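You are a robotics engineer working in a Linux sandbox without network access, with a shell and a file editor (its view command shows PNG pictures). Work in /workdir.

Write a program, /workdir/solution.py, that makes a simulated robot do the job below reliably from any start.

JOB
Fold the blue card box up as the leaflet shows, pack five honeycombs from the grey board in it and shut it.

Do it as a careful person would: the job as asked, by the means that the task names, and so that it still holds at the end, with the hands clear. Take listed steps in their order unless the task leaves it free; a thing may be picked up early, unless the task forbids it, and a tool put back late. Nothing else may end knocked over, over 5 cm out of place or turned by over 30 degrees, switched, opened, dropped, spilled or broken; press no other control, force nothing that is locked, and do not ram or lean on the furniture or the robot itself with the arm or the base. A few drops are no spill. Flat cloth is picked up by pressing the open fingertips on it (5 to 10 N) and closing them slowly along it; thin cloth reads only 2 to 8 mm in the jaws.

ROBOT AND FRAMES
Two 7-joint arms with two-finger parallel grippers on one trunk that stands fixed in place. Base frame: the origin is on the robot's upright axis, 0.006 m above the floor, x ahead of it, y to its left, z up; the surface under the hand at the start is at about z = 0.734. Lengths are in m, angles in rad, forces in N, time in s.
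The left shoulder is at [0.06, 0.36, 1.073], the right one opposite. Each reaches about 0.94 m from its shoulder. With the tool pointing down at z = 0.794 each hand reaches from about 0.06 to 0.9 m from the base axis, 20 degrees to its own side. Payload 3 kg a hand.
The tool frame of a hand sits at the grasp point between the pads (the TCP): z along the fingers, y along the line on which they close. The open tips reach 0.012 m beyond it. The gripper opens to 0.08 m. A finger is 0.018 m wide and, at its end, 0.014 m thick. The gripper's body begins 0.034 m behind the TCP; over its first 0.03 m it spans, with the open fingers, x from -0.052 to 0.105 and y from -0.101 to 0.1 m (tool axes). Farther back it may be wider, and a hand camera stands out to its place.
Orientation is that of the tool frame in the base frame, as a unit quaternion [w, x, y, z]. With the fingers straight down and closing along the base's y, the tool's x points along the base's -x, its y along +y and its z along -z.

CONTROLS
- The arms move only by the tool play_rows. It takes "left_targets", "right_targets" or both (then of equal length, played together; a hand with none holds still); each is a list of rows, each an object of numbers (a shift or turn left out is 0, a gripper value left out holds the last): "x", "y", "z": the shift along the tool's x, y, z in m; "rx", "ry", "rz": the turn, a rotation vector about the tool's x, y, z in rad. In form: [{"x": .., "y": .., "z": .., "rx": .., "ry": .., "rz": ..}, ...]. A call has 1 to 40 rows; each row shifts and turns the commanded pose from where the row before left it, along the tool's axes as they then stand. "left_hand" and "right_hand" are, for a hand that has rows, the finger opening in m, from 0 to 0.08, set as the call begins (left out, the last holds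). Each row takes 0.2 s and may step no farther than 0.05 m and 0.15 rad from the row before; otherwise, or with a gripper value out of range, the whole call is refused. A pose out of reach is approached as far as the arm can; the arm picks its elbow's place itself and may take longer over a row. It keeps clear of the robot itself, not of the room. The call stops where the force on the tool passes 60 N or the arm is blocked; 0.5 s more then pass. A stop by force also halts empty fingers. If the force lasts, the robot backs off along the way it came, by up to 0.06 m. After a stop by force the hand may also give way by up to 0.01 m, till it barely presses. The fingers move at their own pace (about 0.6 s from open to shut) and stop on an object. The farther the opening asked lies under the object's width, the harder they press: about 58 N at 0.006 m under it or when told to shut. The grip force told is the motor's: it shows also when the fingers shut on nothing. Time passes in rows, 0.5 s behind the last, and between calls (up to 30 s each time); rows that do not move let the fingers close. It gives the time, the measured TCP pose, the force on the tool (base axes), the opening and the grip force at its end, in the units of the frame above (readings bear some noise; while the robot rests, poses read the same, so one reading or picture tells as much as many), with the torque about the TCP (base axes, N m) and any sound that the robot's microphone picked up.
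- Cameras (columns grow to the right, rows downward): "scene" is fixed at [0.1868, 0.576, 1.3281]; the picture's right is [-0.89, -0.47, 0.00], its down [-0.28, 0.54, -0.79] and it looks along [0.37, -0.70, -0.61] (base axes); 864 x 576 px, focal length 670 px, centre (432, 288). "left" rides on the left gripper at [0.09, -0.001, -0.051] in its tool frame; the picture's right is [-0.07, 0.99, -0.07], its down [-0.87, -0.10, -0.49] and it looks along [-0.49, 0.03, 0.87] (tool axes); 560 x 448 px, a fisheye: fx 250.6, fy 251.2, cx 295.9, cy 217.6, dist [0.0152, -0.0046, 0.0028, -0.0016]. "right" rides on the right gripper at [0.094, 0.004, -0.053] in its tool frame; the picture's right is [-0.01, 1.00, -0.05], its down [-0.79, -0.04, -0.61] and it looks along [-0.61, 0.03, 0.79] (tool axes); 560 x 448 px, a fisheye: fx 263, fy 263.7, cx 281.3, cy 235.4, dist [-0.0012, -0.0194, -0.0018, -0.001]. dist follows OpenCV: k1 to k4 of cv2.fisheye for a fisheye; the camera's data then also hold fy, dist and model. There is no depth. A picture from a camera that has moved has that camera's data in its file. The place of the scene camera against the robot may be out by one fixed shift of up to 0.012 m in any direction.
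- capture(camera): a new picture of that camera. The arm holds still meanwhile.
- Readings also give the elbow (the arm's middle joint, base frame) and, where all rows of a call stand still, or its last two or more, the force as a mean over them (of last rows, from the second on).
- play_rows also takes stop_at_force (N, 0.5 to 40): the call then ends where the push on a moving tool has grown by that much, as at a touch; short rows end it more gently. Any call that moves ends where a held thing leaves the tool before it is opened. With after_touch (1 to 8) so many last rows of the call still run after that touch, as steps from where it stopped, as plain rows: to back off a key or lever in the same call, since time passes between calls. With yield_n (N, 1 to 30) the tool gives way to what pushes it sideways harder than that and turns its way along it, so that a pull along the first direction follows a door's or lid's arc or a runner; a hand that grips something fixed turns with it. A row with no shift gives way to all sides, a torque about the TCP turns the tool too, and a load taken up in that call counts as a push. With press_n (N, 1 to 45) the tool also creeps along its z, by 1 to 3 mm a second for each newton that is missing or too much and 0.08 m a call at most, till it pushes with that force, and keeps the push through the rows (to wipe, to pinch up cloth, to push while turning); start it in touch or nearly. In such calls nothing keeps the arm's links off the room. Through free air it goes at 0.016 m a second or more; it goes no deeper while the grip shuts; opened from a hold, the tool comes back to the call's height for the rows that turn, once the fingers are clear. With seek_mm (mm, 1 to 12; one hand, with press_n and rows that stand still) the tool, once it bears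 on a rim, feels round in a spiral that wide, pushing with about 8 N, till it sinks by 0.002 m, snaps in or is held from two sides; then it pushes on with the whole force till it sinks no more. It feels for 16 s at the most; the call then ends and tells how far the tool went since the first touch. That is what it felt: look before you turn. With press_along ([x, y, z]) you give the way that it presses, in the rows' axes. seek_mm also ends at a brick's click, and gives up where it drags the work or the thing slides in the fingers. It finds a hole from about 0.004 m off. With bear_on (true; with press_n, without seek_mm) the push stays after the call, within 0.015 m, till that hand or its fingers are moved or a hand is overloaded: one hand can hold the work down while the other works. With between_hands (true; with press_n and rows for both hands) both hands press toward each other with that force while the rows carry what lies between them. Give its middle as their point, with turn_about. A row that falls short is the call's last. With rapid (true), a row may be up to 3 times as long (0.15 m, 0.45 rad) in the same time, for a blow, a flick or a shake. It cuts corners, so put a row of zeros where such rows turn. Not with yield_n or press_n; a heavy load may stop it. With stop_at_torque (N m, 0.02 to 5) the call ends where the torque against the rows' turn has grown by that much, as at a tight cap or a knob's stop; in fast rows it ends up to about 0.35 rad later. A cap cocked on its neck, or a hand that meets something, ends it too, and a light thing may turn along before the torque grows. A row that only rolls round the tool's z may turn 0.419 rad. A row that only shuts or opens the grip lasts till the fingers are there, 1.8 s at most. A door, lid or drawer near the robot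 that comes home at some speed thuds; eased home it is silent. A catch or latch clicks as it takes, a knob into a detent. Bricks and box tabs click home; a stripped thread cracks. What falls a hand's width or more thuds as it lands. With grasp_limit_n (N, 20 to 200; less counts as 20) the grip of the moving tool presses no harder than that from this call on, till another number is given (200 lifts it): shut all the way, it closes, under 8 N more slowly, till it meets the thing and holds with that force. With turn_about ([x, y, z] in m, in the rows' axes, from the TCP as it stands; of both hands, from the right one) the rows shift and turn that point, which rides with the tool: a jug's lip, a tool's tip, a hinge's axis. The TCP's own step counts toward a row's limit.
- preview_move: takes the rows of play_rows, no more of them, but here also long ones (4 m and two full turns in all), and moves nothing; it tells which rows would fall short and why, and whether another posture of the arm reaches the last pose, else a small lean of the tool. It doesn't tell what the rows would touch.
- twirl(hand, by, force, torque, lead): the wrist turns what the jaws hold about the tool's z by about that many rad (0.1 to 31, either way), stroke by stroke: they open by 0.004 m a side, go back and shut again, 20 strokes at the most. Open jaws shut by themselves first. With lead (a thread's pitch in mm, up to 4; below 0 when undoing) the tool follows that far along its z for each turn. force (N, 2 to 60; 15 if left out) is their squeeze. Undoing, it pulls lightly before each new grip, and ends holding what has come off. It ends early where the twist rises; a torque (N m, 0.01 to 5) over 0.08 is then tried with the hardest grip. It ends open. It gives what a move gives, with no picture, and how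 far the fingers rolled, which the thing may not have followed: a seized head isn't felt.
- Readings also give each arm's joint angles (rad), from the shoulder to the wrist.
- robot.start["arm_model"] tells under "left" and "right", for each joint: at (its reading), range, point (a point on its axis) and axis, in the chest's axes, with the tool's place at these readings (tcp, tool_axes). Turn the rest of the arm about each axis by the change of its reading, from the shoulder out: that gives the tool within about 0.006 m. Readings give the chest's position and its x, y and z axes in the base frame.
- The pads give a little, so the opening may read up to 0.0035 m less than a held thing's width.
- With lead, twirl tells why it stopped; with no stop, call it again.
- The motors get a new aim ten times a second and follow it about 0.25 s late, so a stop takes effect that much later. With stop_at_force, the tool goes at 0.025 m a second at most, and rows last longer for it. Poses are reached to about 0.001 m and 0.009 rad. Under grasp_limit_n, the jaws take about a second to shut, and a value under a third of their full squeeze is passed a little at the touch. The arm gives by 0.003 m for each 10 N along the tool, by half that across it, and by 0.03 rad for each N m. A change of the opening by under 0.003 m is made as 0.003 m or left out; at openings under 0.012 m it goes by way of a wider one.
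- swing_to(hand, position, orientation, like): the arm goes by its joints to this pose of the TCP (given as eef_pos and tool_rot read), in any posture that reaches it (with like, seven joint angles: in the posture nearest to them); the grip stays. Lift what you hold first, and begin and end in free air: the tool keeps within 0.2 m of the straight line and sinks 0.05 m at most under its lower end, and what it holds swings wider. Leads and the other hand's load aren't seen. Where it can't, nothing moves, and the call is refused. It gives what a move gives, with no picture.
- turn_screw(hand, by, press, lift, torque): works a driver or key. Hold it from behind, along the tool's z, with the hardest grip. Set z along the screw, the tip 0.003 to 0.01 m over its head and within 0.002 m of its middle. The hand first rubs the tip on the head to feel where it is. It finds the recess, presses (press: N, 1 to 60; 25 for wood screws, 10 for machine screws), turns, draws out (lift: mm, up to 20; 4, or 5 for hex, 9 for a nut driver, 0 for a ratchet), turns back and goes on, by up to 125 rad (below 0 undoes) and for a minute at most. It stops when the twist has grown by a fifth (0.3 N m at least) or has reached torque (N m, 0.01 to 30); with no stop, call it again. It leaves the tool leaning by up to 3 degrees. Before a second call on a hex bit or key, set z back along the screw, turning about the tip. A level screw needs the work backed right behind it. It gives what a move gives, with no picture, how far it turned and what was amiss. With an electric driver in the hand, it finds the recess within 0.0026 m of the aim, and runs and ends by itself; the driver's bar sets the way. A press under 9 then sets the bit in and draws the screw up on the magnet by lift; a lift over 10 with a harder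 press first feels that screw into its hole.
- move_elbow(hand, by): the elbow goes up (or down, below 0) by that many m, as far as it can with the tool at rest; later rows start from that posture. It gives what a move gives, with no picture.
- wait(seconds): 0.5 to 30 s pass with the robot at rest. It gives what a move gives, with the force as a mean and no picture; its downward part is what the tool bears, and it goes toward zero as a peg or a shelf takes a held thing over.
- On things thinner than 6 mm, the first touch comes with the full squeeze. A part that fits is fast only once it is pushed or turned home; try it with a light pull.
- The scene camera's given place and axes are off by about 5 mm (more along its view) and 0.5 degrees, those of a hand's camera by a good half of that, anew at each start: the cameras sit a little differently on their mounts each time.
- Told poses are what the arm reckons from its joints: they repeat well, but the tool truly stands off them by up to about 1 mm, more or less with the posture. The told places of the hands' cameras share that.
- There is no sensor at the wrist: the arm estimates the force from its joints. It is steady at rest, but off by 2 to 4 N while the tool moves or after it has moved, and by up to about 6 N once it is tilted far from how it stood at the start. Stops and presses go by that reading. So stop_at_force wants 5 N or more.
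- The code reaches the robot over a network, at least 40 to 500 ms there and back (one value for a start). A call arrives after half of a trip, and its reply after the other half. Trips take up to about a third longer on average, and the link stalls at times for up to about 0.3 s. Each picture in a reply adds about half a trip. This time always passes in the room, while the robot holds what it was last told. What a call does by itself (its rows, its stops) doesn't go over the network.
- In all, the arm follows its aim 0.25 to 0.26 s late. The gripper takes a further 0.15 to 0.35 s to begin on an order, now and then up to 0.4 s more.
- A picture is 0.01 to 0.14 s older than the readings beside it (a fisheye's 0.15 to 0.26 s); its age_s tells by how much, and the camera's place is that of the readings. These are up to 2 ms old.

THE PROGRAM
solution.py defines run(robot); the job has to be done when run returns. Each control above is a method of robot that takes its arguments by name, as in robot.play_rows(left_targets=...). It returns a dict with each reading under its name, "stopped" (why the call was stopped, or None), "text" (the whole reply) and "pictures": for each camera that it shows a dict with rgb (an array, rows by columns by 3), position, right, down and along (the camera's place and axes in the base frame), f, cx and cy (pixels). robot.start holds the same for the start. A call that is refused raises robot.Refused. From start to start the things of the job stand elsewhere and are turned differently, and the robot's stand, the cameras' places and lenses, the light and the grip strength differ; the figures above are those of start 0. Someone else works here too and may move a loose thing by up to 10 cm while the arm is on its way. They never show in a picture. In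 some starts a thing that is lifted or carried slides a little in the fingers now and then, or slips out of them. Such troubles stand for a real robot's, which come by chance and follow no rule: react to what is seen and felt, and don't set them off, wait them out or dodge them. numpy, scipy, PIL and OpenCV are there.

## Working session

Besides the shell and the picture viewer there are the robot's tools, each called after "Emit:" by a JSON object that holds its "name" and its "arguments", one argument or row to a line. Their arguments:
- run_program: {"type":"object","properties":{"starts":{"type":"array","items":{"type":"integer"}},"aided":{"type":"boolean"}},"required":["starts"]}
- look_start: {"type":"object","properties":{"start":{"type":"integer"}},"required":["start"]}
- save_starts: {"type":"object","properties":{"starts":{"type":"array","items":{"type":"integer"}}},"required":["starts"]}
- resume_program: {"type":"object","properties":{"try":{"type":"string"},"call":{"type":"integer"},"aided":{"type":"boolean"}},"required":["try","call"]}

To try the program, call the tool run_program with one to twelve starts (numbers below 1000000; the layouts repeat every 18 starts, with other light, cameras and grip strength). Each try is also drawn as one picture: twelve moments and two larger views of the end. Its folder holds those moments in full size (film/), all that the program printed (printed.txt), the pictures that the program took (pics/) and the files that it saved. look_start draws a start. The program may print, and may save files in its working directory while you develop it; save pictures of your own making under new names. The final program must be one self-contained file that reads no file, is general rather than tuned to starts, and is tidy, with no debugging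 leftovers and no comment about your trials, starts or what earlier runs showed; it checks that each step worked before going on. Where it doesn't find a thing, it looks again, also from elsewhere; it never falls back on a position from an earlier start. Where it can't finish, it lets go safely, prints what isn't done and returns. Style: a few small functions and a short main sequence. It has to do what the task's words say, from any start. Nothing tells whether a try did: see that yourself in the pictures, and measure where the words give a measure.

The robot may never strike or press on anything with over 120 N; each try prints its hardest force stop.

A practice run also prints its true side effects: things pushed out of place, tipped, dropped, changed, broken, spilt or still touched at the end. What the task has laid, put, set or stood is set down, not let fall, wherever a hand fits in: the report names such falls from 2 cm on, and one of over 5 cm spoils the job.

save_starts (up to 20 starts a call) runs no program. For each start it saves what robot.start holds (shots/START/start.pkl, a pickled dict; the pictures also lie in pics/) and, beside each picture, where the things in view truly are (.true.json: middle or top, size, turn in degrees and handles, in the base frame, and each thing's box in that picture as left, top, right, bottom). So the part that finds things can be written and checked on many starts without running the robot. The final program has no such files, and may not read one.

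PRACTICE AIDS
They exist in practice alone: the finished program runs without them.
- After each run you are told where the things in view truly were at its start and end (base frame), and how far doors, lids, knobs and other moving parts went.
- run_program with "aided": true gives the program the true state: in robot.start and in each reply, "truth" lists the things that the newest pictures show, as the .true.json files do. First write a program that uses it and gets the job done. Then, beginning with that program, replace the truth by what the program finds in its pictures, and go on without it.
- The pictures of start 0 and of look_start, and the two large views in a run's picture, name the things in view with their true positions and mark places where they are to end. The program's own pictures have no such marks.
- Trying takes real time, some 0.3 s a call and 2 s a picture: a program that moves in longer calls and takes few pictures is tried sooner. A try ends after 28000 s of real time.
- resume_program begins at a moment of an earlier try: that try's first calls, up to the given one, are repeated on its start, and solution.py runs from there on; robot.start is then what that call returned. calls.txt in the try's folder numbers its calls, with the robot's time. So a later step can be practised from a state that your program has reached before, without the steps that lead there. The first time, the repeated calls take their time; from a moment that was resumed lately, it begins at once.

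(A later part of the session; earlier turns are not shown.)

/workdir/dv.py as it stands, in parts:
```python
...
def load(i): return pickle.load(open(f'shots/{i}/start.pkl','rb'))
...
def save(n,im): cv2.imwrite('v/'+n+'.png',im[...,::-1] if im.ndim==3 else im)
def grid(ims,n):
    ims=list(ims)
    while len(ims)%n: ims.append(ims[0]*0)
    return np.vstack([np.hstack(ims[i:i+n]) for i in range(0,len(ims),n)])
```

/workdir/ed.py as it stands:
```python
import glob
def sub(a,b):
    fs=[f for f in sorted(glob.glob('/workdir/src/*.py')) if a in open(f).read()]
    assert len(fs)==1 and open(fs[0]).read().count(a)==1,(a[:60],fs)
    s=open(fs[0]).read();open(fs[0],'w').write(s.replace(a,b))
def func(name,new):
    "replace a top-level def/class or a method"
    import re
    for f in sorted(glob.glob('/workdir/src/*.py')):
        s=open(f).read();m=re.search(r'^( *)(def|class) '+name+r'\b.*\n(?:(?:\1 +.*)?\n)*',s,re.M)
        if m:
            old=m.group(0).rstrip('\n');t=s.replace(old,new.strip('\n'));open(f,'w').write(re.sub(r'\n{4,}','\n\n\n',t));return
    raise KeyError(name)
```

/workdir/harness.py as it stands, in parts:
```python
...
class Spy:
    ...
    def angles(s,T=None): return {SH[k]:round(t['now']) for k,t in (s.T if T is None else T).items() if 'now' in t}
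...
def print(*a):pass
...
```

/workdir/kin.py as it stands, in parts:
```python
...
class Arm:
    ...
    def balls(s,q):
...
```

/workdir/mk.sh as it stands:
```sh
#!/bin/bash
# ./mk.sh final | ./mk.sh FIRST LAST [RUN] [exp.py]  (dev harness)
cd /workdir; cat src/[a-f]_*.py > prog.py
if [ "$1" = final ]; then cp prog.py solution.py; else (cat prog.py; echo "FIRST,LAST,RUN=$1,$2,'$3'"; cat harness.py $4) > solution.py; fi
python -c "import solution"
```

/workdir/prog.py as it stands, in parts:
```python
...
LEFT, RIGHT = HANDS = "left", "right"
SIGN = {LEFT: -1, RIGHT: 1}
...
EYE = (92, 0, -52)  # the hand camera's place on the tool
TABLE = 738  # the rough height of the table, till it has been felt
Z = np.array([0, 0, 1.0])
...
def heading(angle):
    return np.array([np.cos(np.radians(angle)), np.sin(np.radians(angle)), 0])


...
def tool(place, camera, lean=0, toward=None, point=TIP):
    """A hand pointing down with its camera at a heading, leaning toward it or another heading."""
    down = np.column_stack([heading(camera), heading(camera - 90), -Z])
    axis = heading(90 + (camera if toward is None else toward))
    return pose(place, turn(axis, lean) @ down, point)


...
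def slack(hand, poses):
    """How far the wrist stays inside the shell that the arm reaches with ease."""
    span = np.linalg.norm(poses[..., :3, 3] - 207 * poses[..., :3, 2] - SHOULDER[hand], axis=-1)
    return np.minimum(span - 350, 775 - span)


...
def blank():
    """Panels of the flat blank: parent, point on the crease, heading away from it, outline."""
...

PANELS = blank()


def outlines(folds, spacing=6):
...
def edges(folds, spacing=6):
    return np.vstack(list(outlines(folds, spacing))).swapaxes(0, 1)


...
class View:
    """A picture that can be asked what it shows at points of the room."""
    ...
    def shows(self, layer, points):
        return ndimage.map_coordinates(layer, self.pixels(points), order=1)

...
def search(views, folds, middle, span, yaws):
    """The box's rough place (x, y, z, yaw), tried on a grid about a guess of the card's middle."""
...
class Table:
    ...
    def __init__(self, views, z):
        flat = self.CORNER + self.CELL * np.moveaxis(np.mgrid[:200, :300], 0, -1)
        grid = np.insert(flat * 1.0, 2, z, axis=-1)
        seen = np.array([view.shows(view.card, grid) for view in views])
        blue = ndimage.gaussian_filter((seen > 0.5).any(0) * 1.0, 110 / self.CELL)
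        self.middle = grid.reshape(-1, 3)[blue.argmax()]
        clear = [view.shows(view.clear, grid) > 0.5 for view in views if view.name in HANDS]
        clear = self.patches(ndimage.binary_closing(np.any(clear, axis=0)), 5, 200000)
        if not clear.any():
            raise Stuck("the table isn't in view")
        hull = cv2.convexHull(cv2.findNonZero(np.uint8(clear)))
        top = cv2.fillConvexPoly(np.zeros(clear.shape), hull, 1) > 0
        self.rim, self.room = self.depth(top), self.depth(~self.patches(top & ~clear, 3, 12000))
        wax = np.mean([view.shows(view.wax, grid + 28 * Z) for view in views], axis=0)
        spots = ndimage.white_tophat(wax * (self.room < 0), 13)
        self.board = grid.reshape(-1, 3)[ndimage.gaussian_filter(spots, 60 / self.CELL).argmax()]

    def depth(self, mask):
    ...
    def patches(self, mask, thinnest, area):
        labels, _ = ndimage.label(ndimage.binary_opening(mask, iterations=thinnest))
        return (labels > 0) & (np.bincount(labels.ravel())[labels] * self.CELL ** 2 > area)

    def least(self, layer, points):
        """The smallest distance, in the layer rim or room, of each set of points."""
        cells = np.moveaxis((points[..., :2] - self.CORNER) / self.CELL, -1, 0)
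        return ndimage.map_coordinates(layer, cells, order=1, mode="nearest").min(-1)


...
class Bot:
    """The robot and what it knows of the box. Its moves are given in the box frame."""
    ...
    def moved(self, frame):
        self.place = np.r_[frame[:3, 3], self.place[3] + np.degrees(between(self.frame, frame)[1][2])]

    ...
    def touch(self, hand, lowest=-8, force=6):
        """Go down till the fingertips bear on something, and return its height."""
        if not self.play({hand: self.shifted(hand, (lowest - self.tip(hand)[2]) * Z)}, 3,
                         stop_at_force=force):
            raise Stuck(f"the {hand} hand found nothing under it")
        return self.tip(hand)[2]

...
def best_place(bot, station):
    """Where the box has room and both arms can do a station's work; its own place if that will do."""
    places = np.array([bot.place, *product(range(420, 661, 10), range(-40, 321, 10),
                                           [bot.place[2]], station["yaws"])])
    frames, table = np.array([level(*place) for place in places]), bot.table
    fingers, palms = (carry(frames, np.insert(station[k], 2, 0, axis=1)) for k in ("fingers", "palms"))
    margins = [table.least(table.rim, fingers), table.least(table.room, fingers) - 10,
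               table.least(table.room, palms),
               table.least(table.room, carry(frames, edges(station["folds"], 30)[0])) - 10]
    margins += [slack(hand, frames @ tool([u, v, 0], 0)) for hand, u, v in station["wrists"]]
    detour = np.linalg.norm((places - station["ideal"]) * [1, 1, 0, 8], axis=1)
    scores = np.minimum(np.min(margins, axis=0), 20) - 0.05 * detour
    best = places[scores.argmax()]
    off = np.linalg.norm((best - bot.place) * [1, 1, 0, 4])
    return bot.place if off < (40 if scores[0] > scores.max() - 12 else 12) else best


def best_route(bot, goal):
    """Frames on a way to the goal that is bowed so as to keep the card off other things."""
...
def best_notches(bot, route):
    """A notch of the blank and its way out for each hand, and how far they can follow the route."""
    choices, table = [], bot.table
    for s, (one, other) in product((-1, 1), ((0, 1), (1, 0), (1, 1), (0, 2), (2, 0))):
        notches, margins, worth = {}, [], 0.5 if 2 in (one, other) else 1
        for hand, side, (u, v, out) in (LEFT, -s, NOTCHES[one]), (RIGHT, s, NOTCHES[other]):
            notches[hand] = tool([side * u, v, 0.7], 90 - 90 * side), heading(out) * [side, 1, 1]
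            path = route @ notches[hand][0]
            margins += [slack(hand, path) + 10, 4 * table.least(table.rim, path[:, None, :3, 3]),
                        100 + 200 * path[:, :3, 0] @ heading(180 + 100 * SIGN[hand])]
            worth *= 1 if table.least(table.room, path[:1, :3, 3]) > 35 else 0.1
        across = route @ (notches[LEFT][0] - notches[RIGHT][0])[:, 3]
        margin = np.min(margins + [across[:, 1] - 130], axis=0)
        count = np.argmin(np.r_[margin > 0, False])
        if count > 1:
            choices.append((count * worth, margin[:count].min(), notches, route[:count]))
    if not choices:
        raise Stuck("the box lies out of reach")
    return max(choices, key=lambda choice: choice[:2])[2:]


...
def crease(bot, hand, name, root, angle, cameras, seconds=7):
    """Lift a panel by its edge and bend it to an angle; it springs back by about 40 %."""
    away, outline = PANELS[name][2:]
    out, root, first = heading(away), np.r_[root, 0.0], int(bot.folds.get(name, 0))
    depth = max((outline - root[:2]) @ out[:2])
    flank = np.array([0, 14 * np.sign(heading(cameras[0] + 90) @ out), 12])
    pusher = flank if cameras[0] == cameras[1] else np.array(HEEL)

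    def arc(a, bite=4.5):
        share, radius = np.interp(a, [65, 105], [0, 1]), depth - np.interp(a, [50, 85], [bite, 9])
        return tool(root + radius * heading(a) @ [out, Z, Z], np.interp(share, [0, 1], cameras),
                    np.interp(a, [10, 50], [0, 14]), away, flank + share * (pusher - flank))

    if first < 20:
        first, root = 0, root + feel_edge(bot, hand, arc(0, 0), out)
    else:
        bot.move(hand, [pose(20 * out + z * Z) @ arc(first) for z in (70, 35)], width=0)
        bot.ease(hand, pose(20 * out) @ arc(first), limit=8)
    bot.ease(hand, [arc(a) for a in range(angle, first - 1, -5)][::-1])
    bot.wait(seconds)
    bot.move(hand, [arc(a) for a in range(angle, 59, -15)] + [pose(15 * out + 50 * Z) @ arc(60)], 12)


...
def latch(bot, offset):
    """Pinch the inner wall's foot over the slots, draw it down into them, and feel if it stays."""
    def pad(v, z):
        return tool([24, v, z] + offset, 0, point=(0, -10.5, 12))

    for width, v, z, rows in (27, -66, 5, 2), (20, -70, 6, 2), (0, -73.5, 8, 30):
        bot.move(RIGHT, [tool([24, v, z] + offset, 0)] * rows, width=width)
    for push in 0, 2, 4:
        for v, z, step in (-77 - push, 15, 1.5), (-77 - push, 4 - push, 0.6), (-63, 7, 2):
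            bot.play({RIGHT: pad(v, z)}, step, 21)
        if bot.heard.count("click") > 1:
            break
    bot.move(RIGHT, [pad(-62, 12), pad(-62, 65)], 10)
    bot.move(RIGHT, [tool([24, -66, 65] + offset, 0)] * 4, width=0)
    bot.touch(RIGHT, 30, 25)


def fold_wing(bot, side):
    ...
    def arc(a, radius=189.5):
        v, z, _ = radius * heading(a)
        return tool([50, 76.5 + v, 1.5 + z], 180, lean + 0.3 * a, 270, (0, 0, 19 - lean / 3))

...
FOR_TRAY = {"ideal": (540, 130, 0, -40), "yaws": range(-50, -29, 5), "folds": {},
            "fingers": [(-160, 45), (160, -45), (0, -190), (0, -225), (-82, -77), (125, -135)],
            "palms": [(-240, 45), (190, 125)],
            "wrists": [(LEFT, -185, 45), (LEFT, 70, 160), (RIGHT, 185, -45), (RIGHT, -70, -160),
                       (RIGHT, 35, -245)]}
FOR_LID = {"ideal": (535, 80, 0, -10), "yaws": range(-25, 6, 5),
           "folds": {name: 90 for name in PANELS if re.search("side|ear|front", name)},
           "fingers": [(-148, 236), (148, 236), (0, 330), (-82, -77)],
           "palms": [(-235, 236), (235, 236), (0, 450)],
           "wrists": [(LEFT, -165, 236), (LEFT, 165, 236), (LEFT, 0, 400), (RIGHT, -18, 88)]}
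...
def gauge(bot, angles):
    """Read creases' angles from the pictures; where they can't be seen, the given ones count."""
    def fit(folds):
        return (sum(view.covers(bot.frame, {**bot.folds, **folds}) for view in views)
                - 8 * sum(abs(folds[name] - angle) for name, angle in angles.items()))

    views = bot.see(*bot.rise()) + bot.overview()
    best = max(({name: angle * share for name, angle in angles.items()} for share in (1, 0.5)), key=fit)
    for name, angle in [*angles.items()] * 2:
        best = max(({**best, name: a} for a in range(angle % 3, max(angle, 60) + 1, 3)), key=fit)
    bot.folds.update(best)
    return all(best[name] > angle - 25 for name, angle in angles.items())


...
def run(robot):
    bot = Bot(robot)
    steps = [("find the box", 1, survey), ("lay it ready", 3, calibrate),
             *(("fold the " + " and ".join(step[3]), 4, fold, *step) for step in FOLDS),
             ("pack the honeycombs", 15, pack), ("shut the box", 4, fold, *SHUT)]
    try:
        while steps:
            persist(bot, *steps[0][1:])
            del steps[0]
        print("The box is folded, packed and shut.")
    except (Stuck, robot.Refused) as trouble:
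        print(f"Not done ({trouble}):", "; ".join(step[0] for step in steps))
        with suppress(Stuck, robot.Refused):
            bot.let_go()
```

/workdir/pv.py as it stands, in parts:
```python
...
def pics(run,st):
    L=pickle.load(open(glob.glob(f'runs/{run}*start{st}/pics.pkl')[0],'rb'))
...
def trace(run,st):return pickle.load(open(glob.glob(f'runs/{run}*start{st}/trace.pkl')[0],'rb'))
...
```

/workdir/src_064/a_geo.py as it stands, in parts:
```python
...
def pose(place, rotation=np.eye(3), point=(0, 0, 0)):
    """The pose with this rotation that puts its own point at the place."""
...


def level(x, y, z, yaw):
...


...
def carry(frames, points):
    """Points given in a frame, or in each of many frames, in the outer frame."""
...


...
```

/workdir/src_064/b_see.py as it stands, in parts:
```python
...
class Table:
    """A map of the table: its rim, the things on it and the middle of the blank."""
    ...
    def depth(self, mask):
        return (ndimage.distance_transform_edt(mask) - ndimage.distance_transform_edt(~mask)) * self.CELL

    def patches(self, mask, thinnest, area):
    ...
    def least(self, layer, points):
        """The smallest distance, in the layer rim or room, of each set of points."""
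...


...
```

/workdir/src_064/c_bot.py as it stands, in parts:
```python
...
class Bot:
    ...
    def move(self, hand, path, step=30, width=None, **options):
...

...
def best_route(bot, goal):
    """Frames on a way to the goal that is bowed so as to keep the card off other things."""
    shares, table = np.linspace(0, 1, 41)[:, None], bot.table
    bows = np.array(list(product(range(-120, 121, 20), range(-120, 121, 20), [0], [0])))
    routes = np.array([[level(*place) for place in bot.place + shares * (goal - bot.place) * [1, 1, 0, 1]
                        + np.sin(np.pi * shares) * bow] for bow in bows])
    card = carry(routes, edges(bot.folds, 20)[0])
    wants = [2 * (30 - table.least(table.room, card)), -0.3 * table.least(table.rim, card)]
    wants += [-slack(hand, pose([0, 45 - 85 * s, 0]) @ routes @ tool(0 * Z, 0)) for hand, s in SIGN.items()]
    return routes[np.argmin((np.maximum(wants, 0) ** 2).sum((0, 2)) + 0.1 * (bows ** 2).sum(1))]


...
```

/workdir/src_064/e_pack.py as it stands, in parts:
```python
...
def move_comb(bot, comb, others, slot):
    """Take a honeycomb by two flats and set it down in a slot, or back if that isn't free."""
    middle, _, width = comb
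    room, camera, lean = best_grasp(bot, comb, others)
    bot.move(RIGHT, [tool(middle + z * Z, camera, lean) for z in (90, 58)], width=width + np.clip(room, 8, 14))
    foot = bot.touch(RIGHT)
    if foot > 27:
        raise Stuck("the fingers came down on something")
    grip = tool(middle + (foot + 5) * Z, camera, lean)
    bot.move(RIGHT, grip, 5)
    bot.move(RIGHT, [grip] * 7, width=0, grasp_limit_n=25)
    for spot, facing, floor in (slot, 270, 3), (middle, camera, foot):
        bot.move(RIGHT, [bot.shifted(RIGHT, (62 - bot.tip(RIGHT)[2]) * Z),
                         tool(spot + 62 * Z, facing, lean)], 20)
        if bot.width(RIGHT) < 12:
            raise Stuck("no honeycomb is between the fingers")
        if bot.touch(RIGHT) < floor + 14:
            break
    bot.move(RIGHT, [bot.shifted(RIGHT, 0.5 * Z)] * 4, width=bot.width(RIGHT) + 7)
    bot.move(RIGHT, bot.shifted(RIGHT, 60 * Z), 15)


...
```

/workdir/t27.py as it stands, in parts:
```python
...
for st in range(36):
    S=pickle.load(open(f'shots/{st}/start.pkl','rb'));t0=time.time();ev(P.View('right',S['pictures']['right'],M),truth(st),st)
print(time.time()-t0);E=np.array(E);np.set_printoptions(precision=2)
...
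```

View /workdir/v/a.png

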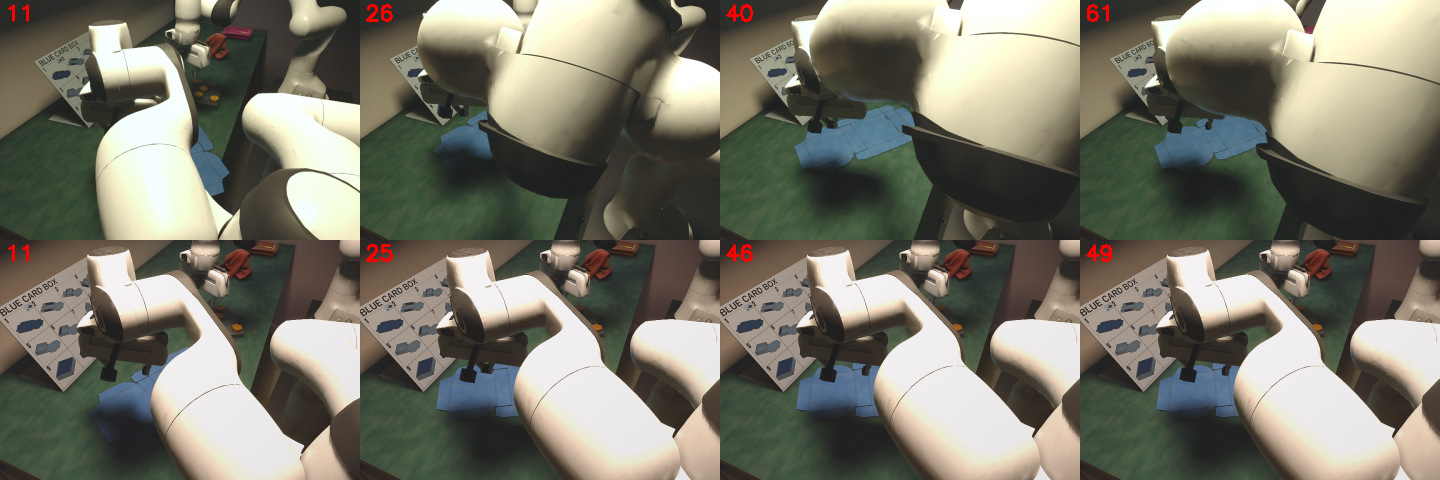

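```bash
cd /workdir && cat t28.py; sed -n 1,60p kin.py | cut -c1-220
```

```text
import pv,kin,pickle,sys,numpy as np,collections
S=pickle.load(open('shots/11/start.pkl','rb'));arms={h:kin.Arm(S,h) for h in('left','right')}
D=collections.defaultdict(list)
for st in map(int,sys.argv[2:]):
  for r in pv.trace(sys.argv[1],st):
    if r['c'][0]<50:
        c=kin.clearance(arms,r['q'])
        if c[0]<14:h=(r['hands'] or ['left'])[0];D[' '.join(r['st'][-2:])].append((c[0],st,*c[1:],r['F'][h].round().astype(int).tolist()))
for k,v in D.items():print(k,len(v),*sorted(v)[:2])
import numpy as np
from scipy.spatial.transform import Rotation as Rot
def skew(a): return np.array([[0,-a[2],a[1]],[a[2],0,-a[0]],[-a[1],a[0],0]])
class Arm:
    def __init__(s,start,h):
        s.h=h;m=start['arm_model'][h];c=np.array(start['chest position'])*1000
        s.q0=np.array(m['at']);s.lim=np.array(m['range']);s.p=np.array(m['point'])*1000+c
        s.a=np.array(m['axis']);s.a/=np.linalg.norm(s.a,axis=1)[:,None];s.K=[skew(a) for a in s.a]
        s.tcp=np.array(m['tcp'])*1000+c;s.R=Rot.from_matrix(np.array(m['tool_axes']).T).as_matrix()
    def fk(s,q):
        R=np.eye(3);t=np.zeros(3);P=[];A=[]
        for i in range(7):
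            P.append(R@s.p[i]+t);A.append(R@s.a[i]);d=q[i]-s.q0[i];K=s.K[i]
            R=R@(np.eye(3)+np.sin(d)*K+(1-np.cos(d))*K@K);t=P[-1]-R@s.p[i]
        T=np.eye(4);T[:3,:3]=R@s.R;T[:3,3]=R@s.tcp+t
        return T,np.array(P),np.array(A)
    def ik(s,T,q,n=15):
        q=np.array(q,float)
        for _ in range(n):
            F,P,A=s.fk(q);e=np.r_[(T[:3,3]-F[:3,3])/1000,.3*Rot.from_matrix(T[:3,:3]@F[:3,:3].T).as_rotvec()]
            if np.linalg.norm(e)<1e-4:break
            J=np.vstack([np.cross(A,F[:3,3]-P).T/1000,.3*A.T])
            for _ in range(2):
                d=J.T@np.linalg.solve(J@J.T+1e-4*np.eye(6),e)
                J[:,((q+d<s.lim[:,0])|(q+d>s.lim[:,1]))]=0
            q=np.clip(q+d*min(1,.3/max(abs(d).max(),1e-9)),*s.lim.T)
        return q,np.linalg.norm(e)*1000
    def balls(s,q):
        T,P,A=s.fk(q);w=P[4];y=A[5]*(-1 if s.h=='left' else 1);f=A[4]*np.sign(A[4]@(w-P[3]));t=lambda *p:(T@np.r_[p,1])[:3]
        C=[('upper',P[1],P[2],62),('elbow',P[3]-55*A[3],P[3]+55*A[3],60),('fore',w-384*f,w-215*f,58),('plate',w-190*f+55*y,w+90*y,38),('wrist',w-10*y,w+85*y,52),
           ('l6',w,t(0,0,-207),48),('l7',t(0,0,-250),t(0,0,-135),47),('bump',t(0,0,-125),t(0,62,-125),34),('hand',t(0,-74,-88),t(0,74,-88),33),('palm',t(0,-82,-55),t(0,82,-55),22),
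           ('cam',t(30,0,-90),t(102,0,-62),24),('fing',t(0,-8,-25),t(0,8,-25),18),('tip',t(0,-5,1),t(0,5,1),11)]
        C+=[('edge',t(x,-90,z),t(x,90,z),12) for x in(-20,20) for z in(-50,-66,-82)]
        B=[];N=[]
        for n,a,b,r in C:
            for k in np.linspace(0,1,int(np.linalg.norm(a-b)/(.5*r))+2):B.append(np.r_[a+(b-a)*k,r]);N.append(n)
        return np.array(B),N
def clearance(arms,qs):
    (A,na),(B,nb)=[arms[h].balls(qs[h]) for h in ('left','right')]
    D=np.linalg.norm(A[:,None,:3]-B[None,:,:3],axis=2)-A[:,None,3]-B[None,:,3]
    i,j=np.unravel_index(D.argmin(),D.shape);return round(D[i,j]),na[i],nb[j]
```

```bash
cd /workdir && cat > t41.py <<'E'
"clearance of arms to the leaflet's tent (at call ends)"
import pv,kin,pickle,sys,numpy as np,glob,json,prog as P
S=pickle.load(open('shots/11/start.pkl','rb'));arms={h:kin.Arm(S,h) for h in('left','right')}
def leaf(st):
    for f in glob.glob(f'shots/{st}/pics/*.true.json'):
        J=json.load(open(f));J=J if isinstance(J,list) else J['things']
        for t in J:
            if 'leaflet' in t['name']:return t
if __name__=='__main__':
  for d in sorted(glob.glob(f'runs/{sys.argv[1]}_*')):
    st=int(d.split('start')[1]);t=leaf(st)
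    if not t:print(st,'no truth');continue
    F=np.linalg.inv(P.level(t['centre'][0]*1000,t['centre'][1]*1000,t['foot_top_z'][0]*1000,t['yaw']));a,b,h=np.array(t['size'])*1000
    pts=np.array([(x,s*b/2*(1-z/h),z) for x in np.linspace(-a/2,a/2,22) for z in np.linspace(0,h,15) for s in(-1,1)]);out=[]
    for r in pv.trace(d[5:8],st):
        for hand in r['hands'] or (['left','right'] if r['n']<9 else []):
            B,N=arms[hand].balls(r['q'][hand]);k=B[:,0]>620
            if not k.any():continue
            D=np.linalg.norm(P.carry(F,B[k,:3])[:,None]-pts,axis=2).min(1)-B[k,3];out.append((round(D.min()),r['n'],hand[0],np.array(N)[k][D.argmin()].item(),r['st'][-1]))
    print(d[5:],t['centre'][:2],t['yaw'],*sorted(out)[:3])
E
python t41.py '06[24]'; python t41.py 059; python -c "
import t41
for s in range(36):
    t=t41.leaf(s);print(s,*(t['centre'][:2]+[t['yaw']] if t else '-'),end='; ')"
```

```text
0 no truth
1 no truth
11 no truth
13 no truth
14 no truth
15 no truth
062_start3 [0.893, 0.417] -86.0 (58, 123, 'l', 'cam', 'fold_ears:653') (62, 323, 'l', 'edge', 'touch:372') (63, 309, 'l', 'edge', 'touch:372')
062_start5 [0.943, 0.141] -88.0 (40, 320, 'l', 'edge', 'touch:372') (41, 292, 'l', 'edge', 'touch:372') (41, 334, 'l', 'edge', 'touch:372')
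062_start6 [0.901, 0.066] -81.0 (-11, 337, 'l', 'edge', 'touch:372') (-10, 351, 'l', 'edge', 'touch:372') (-10, 365, 'l', 'edge', 'touch:372')
8 no truth
11 no truth
12 no truth
15 no truth
16 no truth
17 no truth
064_start3 [0.893, 0.417] -86.0 (60, 125, 'l', 'cam', 'fold_ears:660') (67, 310, 'l', 'edge', 'touch:374') (69, 309, 'l', 'edge', 'feel_edge:612')
064_start6 [0.901, 0.066] -81.0 (-22, 21, 'l', 'cam', 'slide:568') (-15, 20, 'l', 'cam', 'slide:566') (-11, 19, 'l', 'cam', 'slide:566')
10 no truth
13 no truth
2 no truth
059_start3 [0.893, 0.417] -86.0 (-18, 270, 'l', 'palm', 'feel_edge:601') (-17, 286, 'l', 'hand', 'crease:627') (-16, 269, 'l', 'palm', 'feel_edge:600')
4 no truth
059_start6 [0.901, 0.066] -81.0 (-6, 270, 'l', 'edge', 'touch:371') (-4, 269, 'l', 'edge', 'feel_edge:601') (0, 271, 'l', 'edge', 'feel_edge:605')
7 no truth
9 no truth
0 -; 1 -; 2 -; 3 0.893 0.417 -86.0; 4 -; 5 0.943 0.141 -88.0; 6 0.901 0.066 -81.0; 7 -; 8 -; 9 -; 10 -; 11 -; 12 -; 13 -; 14 -; 15 -; 16 -; 17 -; 18 -; 19 -; 20 -; 21 0.893 0.417 -86.0; 22 -; 23 -; 24 0.901 0.066 -81.0; 25 -; 26 -; 27 -; 28 -; 29 -; 30 -; 31 -; 32 0.895 0.25 -86.0; 33 -; 34 -; 35 -; 
```

```bash
cd /workdir && ls shots/15/pics runs/064_start15 | head -30; python - <<'E'
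import json,glob
for st in 15,9,0:
  for f in glob.glob(f'shots/{st}/pics/*.true.json'):
    J=json.load(open(f));J=J if isinstance(J,list) else J['things']
    print(st,f[-16:],sorted({t['name'] for t in J if not t['name'].startswith('blue')}))
E
grep -il leaflet runs/064_start15/*.txt; tail -5 runs/064_start15/printed.txt | cut -c1-300
```

```text
runs/064_start15:
calls.txt
dev.txt
film
film.png
pics
pics.pkl
printed.txt
solution.py
state1.pkl
state10.pkl
state11.pkl
state12.pkl
state13.pkl
state14.pkl
state15.pkl
state16.pkl
state2.pkl
state3.pkl
state4.pkl
state5.pkl
state6.pkl
state7.pkl
state8.pkl
state9.pkl
trace.pkl

shots/15/pics:
000_left.json
000_left.png
15 _scene.true.json ['honeycomb']
15 _right.true.json ['honeycomb']
15 0_left.true.json ['honeycomb']
9 _scene.true.json ['honeycomb']
9 _right.true.json ['honeycomb']
9 0_left.true.json ['honeycomb']
0 _scene.true.json ['honeycomb']
0 _right.true.json ['honeycomb']
0 0_left.true.json ['honeycomb']
```

```bash
cd /workdir; cat > t42.py <<'E'
"clearance of arms to tall things by the table map (at call ends)"
import pv,kin,pickle,sys,numpy as np,glob,prog as P
S=pickle.load(open('shots/11/start.pkl','rb'));arms={h:kin.Arm(S,h) for h in('left','right')}
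for d in sorted(glob.glob(f'runs/{sys.argv[1]}_*')):
    st=int(d.split('start')[1]);s=pickle.load(open(d+'/state1.pkl','rb'));T=P.Table.__new__(P.Table);T.__dict__=s['table'];z0=s['place'][2]
    flat=T.CORNER+T.CELL*np.moveaxis(np.mgrid[:200,:300],0,-1);tall=T.depth(~((T.room<0)&(np.linalg.norm(flat-T.board[:2],axis=-1)>200)&(flat[...,0]>640)));out={}
    for r in pv.trace(d[5:8],st):
        for hand in r['hands'] or (['left','right'] if r['n']<9 else []):
            B,N=arms[hand].balls(r['q'][hand]);k=(B[:,0]>560)&(B[:,2]-B[:,3]<z0+265)
            if not k.any():continue
            D=T.least(tall,B[k,None,:3])+.36*np.minimum(B[k,2]-z0,265)-B[k,3];key=r['st'][1 if len(r['st'])>1 and r['st'][0][:5] in('calib','secur') else 0].split(':')[0]
            out[key]=min(out.get(key,(999,)),(round(D.min()),r['n'],hand[0],np.array(N)[k][D.argmin()].item(),key))
    print(d[5:],*[' '.join(map(str,o))+' |' for o in sorted(out.values())[:4] if o[0]<45])
E
python t42.py '06[24]'; python t42.py 059; cat t21.py
```

```text
062_start0
062_start1
062_start11
062_start13 42 19 r edge secure |
062_start14
062_start15 -24 370 l palm fold_wing | 12 374 l palm gauge |
062_start3
062_start5
062_start6 5 337 l edge fold_wing | 29 19 l cam secure | 43 342 l edge gauge |
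062_start8
064_start11 38 322 l edge fold_wing |
064_start12
064_start15 -14 323 l cam fold_wing | 11 481 l edge shut | 13 272 l edge fold_back | 23 329 l edge gauge |
064_start16
064_start17
064_start3
064_start6 -19 20 l cam secure | 6 321 l edge fold_wing |
059_start10
059_start13
059_start2
059_start3
059_start4
059_start6
059_start7
059_start9
from t20 import *
from t17 import true_place,load,truth,grid,save
import time
L=[];import sys;OFF=int(sys.argv[1])
for i in range(18):
    t0=time.time();b=Mock();b.place=true_place(truth(i));M={c:np.zeros(6) for c in ('scene',*HANDS)}
    TI={c:[] for c in M};V=[View(c,p,M,TI) for j in (i,i+18) for c,p in load(j)['pictures'].items()];T=b.table=Table(V,b.place[2])
    im=np.dstack([(T.room<0)*200,(T.rim>0)*120,T.rim*0]).astype(np.uint8);im=cv2.resize(im,None,fx=2,fy=2,interpolation=0)
    def dots(P,c,r=0):
        for p in P.reshape(-1,3):cv2.circle(im,tuple(int(x) for x in ((p[:2]-T.CORNER)/2.5)[::-1]),r,c,-1)
    dots(T.board,(255,255,0),6);o=[]
    for st,steps,col in (FOR_TRAY,FOLDS[:5],(255,255,255)),(FOR_LID,FOLDS[5:],(255,255,0)):
        g=best_place(b,st);m=np.min(list(margins(steps,[(g[0],g[1],g[3])]).values()),0)[0];o.append(f'{g[[0,1,3]].astype(int)} m{m.astype(int)}')
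        dots(carry(b.frame,edges(b.folds,3)[0]),(0,0,255)) if not b.folds else 0
        for k in range(6):
            if np.linalg.norm((b.place-g)*[1,1,0,4])<12:break
            r=best_route(b,g);mm=np.zeros(3)
            if not b.folds:
                try:gr,r=best_notches(b,r)
                except Stuck:o.append('STUCK');break
                mm=ana.margin(r,'left',[gr[LEFT][0]],gr[RIGHT][0]).min(0)
            c=carry(r,edges(b.folds,10)[0])
            o.append(f'({len(r)} room {T.least(T.room,c).min():.0f} rim {T.least(T.rim,c).min():.0f} {mm.astype(int) if mm.any() else ""})');b.moved(r[-1])
        dots(carry(b.frame,edges(b.folds,3)[0]),col)
        for s in steps:b.folds.update(s[3])
    print(i,*o,round(time.time()-t0));im=im[::-1,::-1][40:380,30:530].copy();cv2.putText(im,str(i),(3,25),0,1,(255,0,255),2);L.append(cv2.resize(im,(320,218),interpolation=cv2.INTER_AREA))
save('a',grid(L,5))
```

```bash
cd /workdir && cat > t43.py <<'E'
import pickle,sys,numpy as np,cv2
from prog import *
from dv import grid,save
ims=[]
for a in sys.argv[1:]:
    run,st=a.split(':');s=pickle.load(open(f'runs/{run}_start{st}/state1.pkl','rb'));T=Table.__new__(Table);T.__dict__=s['table']
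    class B:place=s['place'];table=T
    im=np.dstack([(T.room<0)*200,(T.rim>0)*120,T.rim*0]).astype(np.uint8);im=cv2.resize(im,None,fx=3,fy=3,interpolation=0)
    def dots(P,c,r=0):
        for p in P.reshape(-1,3):cv2.circle(im,tuple(int(x) for x in ((p[:2]-T.CORNER)/5*3)[::-1]),r,c,-1)
    S=FOR_LID;g=best_place(B,S);F=level(*g);dots(carry(F,edges(S['folds'],3)[0]),(255,255,0));dots(T.board,(255,255,0),6)
    f,p=(carry(F,np.insert(S[k],2,0,axis=1)) for k in('fingers','palms'));dots(f,(255,255,255),3);dots(p,(0,255,255),3)
    print(a,g.round(),'rim',T.least(T.rim,f[:,None]).round(),'room',T.least(T.room,f[:,None]).round(),'palms',T.least(T.room,p[:,None]).round(),'card',T.least(T.room,carry(F,edges(S['folds'],30)[0])).round(),'slack',[round(slack(h,F@tool([u,v,0],0))) for h,u,v in S['wrists']])
    ims.append(im[::-1,::-1][100:520,60:600].copy())
save('a',grid(ims,2))
E
python t43.py 064:15 064:6
```

```text
064:15 [510. 140. 741. -25.] rim [282. 271. 324. 173.] room [273.  21.  98.  72.] palms [347.  17.  52.] card 29.0 slack [71, 63, 130, 14]
064:6 [540. 100. 734. -10.] rim [228. 314. 245. 226.] room [ 73.  78. 112. 105.] palms [ 27.  27. 134.] card 84.0 slack [28, 79, 197, 37]
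```

View /workdir/v/a.png

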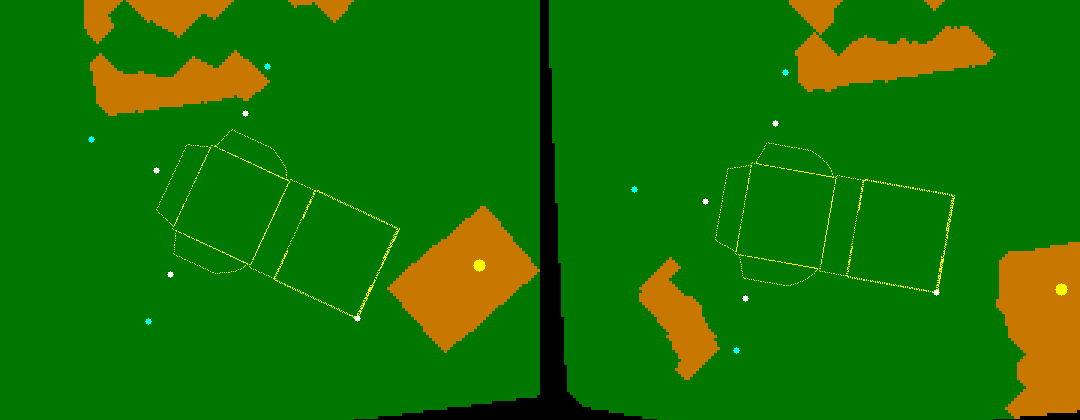

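```bash
cd /workdir && python - <<'E'
from ed import *
sub('''        self.rim, self.room = self.depth(top), self.depth(~self.patches(top & ~clear, 3, 12000))
        wax = np.mean([view.shows(view.wax, grid + 28 * Z) for view in views], axis=0)
        spots = ndimage.white_tophat(wax * (self.room < 0), 13)
        self.board = grid.reshape(-1, 3)[ndimage.gaussian_filter(spots, 60 / self.CELL).argmax()]
''','''        things = self.patches(top & ~clear, 3, 12000)
        wax = np.mean([view.shows(view.wax, grid + 28 * Z) for view in views], axis=0)
        spots = ndimage.white_tophat(wax * things, 13)
        self.board = grid.reshape(-1, 3)[ndimage.gaussian_filter(spots, 60 / self.CELL).argmax()]
        tall = things & (np.linalg.norm(grid - self.board, axis=-1) > 200)
        self.rim, self.room, self.headroom = map(self.depth, (top, ~things, ~tall))
''')
sub('''"""The smallest distance, in the layer rim or room, of each set of points."""''','''"""The smallest distance, in the layer rim, room or headroom, of each set of points."""''')
sub("table.least(table.room, palms),","table.least(table.headroom, palms) + 5,")
sub('"palms": [(-235, 236), (235, 236), (0, 450)],','"palms": [(-235, 236), (190, 236), (235, 236), (140, 340), (0, 450)],')
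sub('''            margins += [slack(hand, path) + 10, 4 * table.least(table.rim, path[:, None, :3, 3]),
                        100 + 200 * path[:, :3, 0] @ heading(180 + 100 * SIGN[hand])]
''','''            headroom = table.least(table.headroom, carry(path, BULGES))
            margins += [slack(hand, path) + 10, 4 * table.least(table.rim, path[:, None, :3, 3]),
                        100 + 200 * path[:, :3, 0] @ heading(180 + 100 * SIGN[hand]),
                        headroom - min(headroom[0] - 10, 0)]
''')
sub('''TABLE = 738''','''BULGES = np.array([(105, 0, -41), (0, 100, -34), (0, -100, -34)])  # the hand's outermost points
TABLE = 738''')
# gauge: nominal angles count once the fold took
sub('''    bot.folds.update(best)
    return all(best[name] > angle - 25 for name, angle in angles.items())
''','''    taken = all(best[name] > angle - 25 for name, angle in angles.items())
    bot.folds.update(angles if taken else best)
    return taken
''')
sub('''    bot.touch(RIGHT, 30, 25)
''','''    bot.touch(RIGHT, 30, 25)
    bot.folds.update(TRAY)
''')
sub('''PANELS = blank()
''','''PANELS = blank()
TRAY = {name: 90 for name in PANELS if re.search("side|ear|front|top|inner", name)}
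''')
sub('''FOR_LID = {"ideal": (535, 80, 0, -10), "yaws": range(-25, 6, 5),
           "folds": {name: 90 for name in PANELS if re.search("side|ear|front", name)},
''','''FOR_LID = {"ideal": (535, 80, 0, -10), "yaws": range(-25, 6, 5), "folds": TRAY,
''')
sub('''    out, root, first = heading(away), np.r_[root, 0.0], int(bot.folds.get(name, 0))
''','''    out, root, first = heading(away), np.r_[root, 0.0], int(bot.folds.get(name, 0)) - 10
''')
sub("def arc(a, bite=4.5):","def arc(a, bite=4.5 if first < 10 else 7.5):")
sub("    if first < 20:\n","    if first < 10:\n")
sub('''" and ".join(step[3]), 4, fold''','''" and ".join(step[3]), 6, fold''')
E
./mk.sh 0 15; sed -n 1,12p t20.py | cut -c1-200
cat > t44.py <<'E'
"planner on tables rebuilt from the runs' survey pictures"
import pv,pickle,glob,sys,os,numpy as np,cv2
from prog import *
from dv import grid,save
L=[]
for a in sys.argv[1:]:
    run,st=a.split(':');st=int(st);s=pickle.load(open(f'runs/{run}_start{st}/state1.pkl','rb'))
    b=Bot.__new__(Bot);b.place=s['place'];b.folds={};M={c:np.zeros(6) for c in ('scene',*HANDS)};TI={c:[] for c in M}
    X=pickle.load(open(f'runs/{run}_start{st}/pics.pkl','rb'))[:6]
    for x in X:x[2]['rgb']=cv2.imdecode(x[2]['rgb'],1)
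    V=[View(c,p,M,TI) for c,p in pickle.load(open(f'shots/{st}/start.pkl','rb'))['pictures'].items()]+[View(x[1],x[2],M,TI) for x in X];T=b.table=Table(V,b.place[2])
    im=np.dstack([(T.room<0)*200,(T.rim>0)*120,(T.headroom<0)*200]).astype(np.uint8);im=cv2.resize(im,None,fx=2,fy=2,interpolation=0)
    def dots(P,c,r=0):
        for p in P.reshape(-1,3):cv2.circle(im,tuple(int(x) for x in ((p[:2]-T.CORNER)/2.5)[::-1]),r,c,-1)
    dots(T.board,(255,255,0),6);o=[];dots(carry(b.frame,edges({},3)[0]),(0,0,255))
    for S,col in (FOR_TRAY,(255,255,255)),(FOR_LID,(255,255,0)):
        b.folds=dict(S['folds'])
        for k in range(8):
            g=best_place(b,S)
            if g is b.place:break
            r=best_route(b,g);h=''
            if not b.folds:
                try:gr,r=best_notches(b,r)
                except Stuck:o.append('STUCK');break
                h=f' h{min(T.least(T.headroom,carry(r@gr[x][0],BULGES)).min() for x in HANDS):.0f}'
            o.append(f'({len(r)} r{T.least(T.room,carry(r,edges(b.folds,10)[0])).min():.0f}{h})');b.moved(r[-1])
        F=b.frame;f,p=(carry(F,np.insert(S[k],2,0,axis=1)) for k in('fingers','palms'))
        o.append(f"{b.place[[0,1,3]].round().astype(int)} rim{T.least(T.rim,f):.0f} f{T.least(T.room,f):.0f} p{T.least(T.headroom,p):.0f} c{T.least(T.room,carry(F,edges(S['folds'],30)[0])):.0f} s{min(slack(h,F@tool([u,v,0],0)) for h,u,v in S['wrists']):.0f} |");dots(carry(F,edges(b.folds,3)[0]),col)
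    print(a,*o);im=im[::-1,::-1][40:380,30:530].copy();cv2.putText(im,str(st),(3,25),0,1,(255,255,255),2);L.append(cv2.resize(im,(256,174),interpolation=cv2.INTER_AREA))
save('a',grid(L,5))
E
python t44.py 062:0 062:1 059:2 064:3 059:4 062:5 064:6 062:6 059:7 062:8 059:9 059:10 064:11 064:12 062:13 062:14 064:15 062:15 064:16 064:17
```

```text
# offline: clearance of the exact choreography on a grid of stations
import prog as P, ana, numpy as np
from prog import *
class Mock(Bot):
    def __init__(s):s.place=np.zeros(4);s.folds={};s.holds={};s.aims={h:np.eye(4) for h in HANDS};s.rec=[];s.heard='clickclick';s.told={'heard':'click','left_width':.003}
    def measured(s,h):return s.aims[h]
    def play(s,paths,step,width=None,**k):
        for h,p in paths.items():
            p=np.reshape(p,(-1,4,4));s.rec+=[(h,T) for T in p[::-3]];s.aims[h]=p[-1]
    def touch(s,h,lowest=0,force=0):return 0
    def wait(s,t):pass
    def press(s,*a):return np.eye(4)
062:0 (41 r15 h227) [540 130 -40] rim56 f140 p189 c154 s42 | (41 r192) [540  80 -10] rim30 f220 p274 c192 s26 |
062:1 (41 r35 h138) [540 130 -40] rim25 f160 p147 c119 s42 | (41 r116) [540  80 -10] rim33 f183 p100 c199 s26 |
059:2 (26 r27 h55) (41 r34 h230) [550 140 -40] rim59 f32 p154 c45 s47 | (41 r70) [540  80 -10] rim26 f129 p162 c71 s24 |
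064:3 (22 r36 h93) (41 r31 h191) [510 280 -45] rim90 f31 p78 c39 s29 | (41 r29) [430 200 -25] rim71 f136 p73 c29 s10 |
059:4 (29 r82 h113) (41 r159 h158) [540 130 -40] rim52 f197 p111 c181 s43 | (41 r188) [540  70 -10] rim20 f251 p211 c232 s28 |
062:5 (41 r10 h243) [540 170 -40] rim140 f39 p84 c30 s37 | (41 r32) [540  80 -10] rim191 f65 p33 c33 s28 |
064:6 (19 r-9 h3) (41 r28 h-7) [530 150 -35] rim173 f36 p38 c34 s21 | (41 r33) [540  90 -10] rim224 f71 p17 c87 s28 |
062:6 (31 r38 h23) (41 r33 h169) [520 160 -40] rim147 f57 p49 c34 s20 | (41 r33) [540  90 -10] rim221 f78 p17 c84 s28 |
059:7 (41 r25 h155) [540 130 -40] rim52 f37 p166 c49 s42 | (41 r69) [540  80 -10] rim36 f154 p194 c69 s26 |
062:8 (41 r31 h167) [560 130 -40] rim20 f35 p176 c44 s59 | (41 r39) [570  90 -10] rim20 f169 p171 c39 s26 |
059:9 (41 r31 h95) [510 240 -45] rim38 f31 p155 c35 s20 | (41 r30) [460 160 -25] rim48 f153 p88 c30 s26 |
059:10 (41 r48 h216) [540 130 -40] rim145 f66 p44 c48 s44 | (41 r48) [540  80 -10] rim147 f120 p58 c118 s28 |
064:11 (41 r37 h162) [540 130 -40] rim135 f80 p59 c50 s40 | (41 r43) [540  80 -10] rim168 f102 p17 c126 s24 |
064:12 (26 r39 h83) (41 r71 h222) [540 130 -40] rim56 f137 p154 c149 s40 | (41 r169) [540  80 -10] rim35 f236 p151 c184 s25 |
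062:13 (19 r13 h26) (41 r94 h211) [540 130 -40] rim67 f189 p216 c218 s41 | (41 r259) [540  80 -10] rim33 f260 p316 c259 s25 |
062:14 (41 r19 h99) [530 130 -40] rim171 f79 p59 c36 s32 | (41 r29) [490  70 -20] rim177 f95 p15 c100 s23 |
064:15 (41 r17 h176) [460 320 -50] rim68 f88 p92 c24 s10 | (41 r17) [440 180 -25] rim108 f89 p13 c36 s14 |
062:15 (41 r17 h175) [460 320 -50] rim67 f88 p94 c24 s10 | (41 r17) [440 180 -25] rim108 f91 p12 c36 s14 |
064:16 (41 r16 h79) [540 130 -40] rim155 f45 p81 c48 s45 | (41 r72) [530  80 -10] rim152 f99 p53 c93 s20 |
064:17 (41 r31 h94) [540 130 -40] rim55 f36 p129 c45 s41 | (41 r82) [540  80 -10] rim111 f126 p74 c82 s25 |
```

View /workdir/v/a.png

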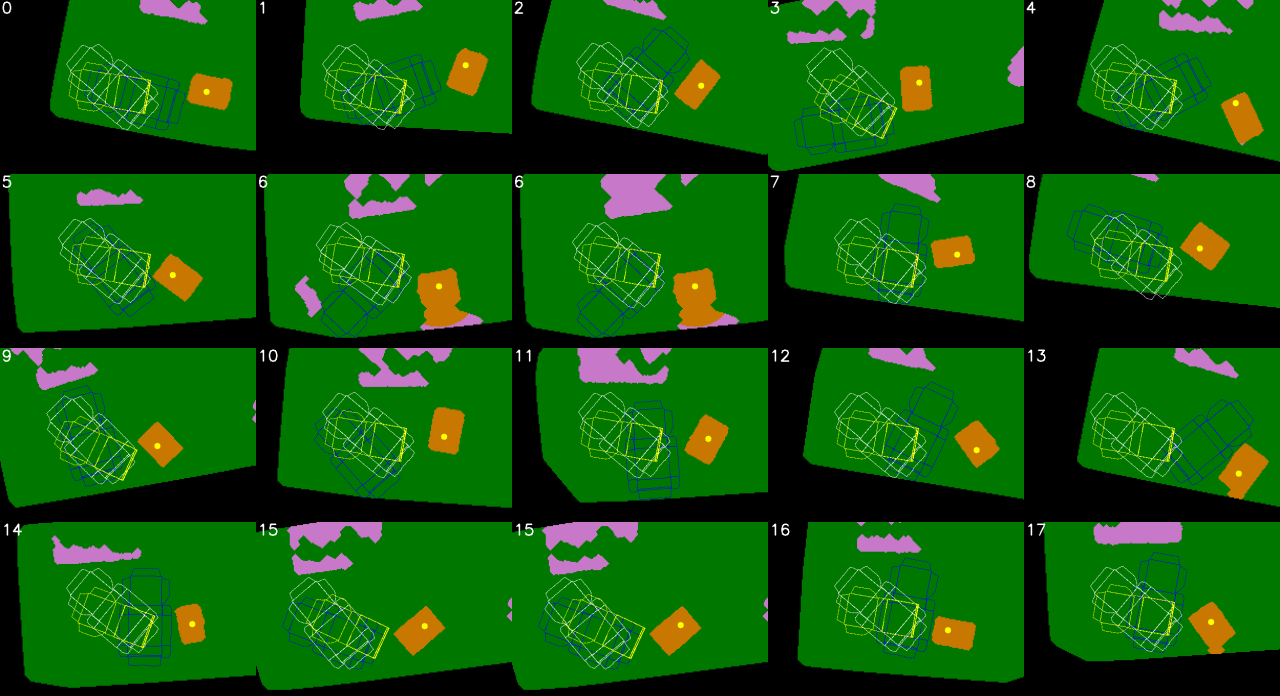

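```bash
cd /workdir; ./mk.sh final; python -m pyflakes solution.py 2>&1 | head; awk 'length>104{print FILENAME": "FNR": "length}' solution.py; python - <<'E'
import re,ast
s=open('solution.py').read();t=ast.parse(s)
names=[n.name for n in ast.walk(t) if isinstance(n,(ast.FunctionDef,ast.ClassDef))]+[x.id for n in t.body if isinstance(n,ast.Assign) for x in ast.walk(n) if isinstance(x,ast.Name) and isinstance(x.ctx,ast.Store)]
print([n for n in names if len(re.findall(r'\b'+n+r'\b',s))<2]);print(re.findall('truth|open\(|pickle',s))
E
wc -l solution.py
```

```text
python3.13: No module named pyflakes
solution.py: 261: 105
solution.py: 533: 105
solution.py: 537: 108
solution.py: 823: 111
['run']
[]
978 solution.py
<stdin>:4: SyntaxWarning: invalid escape sequence '\('
```

```bash
cd /workdir && python - <<'E'
from ed import *
sub('''    bot.move(RIGHT, [tool(middle + z * Z, camera, lean) for z in (90, 58)], width=width + np.clip(room, 8, 14))
''','''    bot.move(RIGHT, [tool(middle + z * Z, camera, lean) for z in (90, 58)],
             width=width + np.clip(room, 8, 14))
''')
sub('''    wants += [-slack(hand, pose([0, 45 - 85 * s, 0]) @ routes @ tool(0 * Z, 0)) for hand, s in SIGN.items()]
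''','''    wants += [-slack(hand, pose([0, 45 - 85 * s, 0]) @ routes @ tool(0 * Z, 0))
              for hand, s in SIGN.items()]
''')
sub('''    routes = np.array([[level(*place) for place in bot.place + shares * (goal - bot.place) * [1, 1, 0, 1]
                        + np.sin(np.pi * shares) * bow] for bow in bows])
''','''    straight = bot.place + shares * (goal - bot.place) * [1, 1, 0, 1]
    routes = np.array([[level(*place) for place in straight + np.sin(np.pi * shares) * bow]
                       for bow in bows])
''')
sub('''        return (ndimage.distance_transform_edt(mask) - ndimage.distance_transform_edt(~mask)) * self.CELL
''','''        inward, outward = map(ndimage.distance_transform_edt, (mask, ~mask))
        return (inward - outward) * self.CELL
''')
E
./mk.sh final; rm -rf src_065; cp -r src src_065; df -h /workdir | tail -1
```

```text
/dev/vda        252G  7.3G   74G   9% /
```

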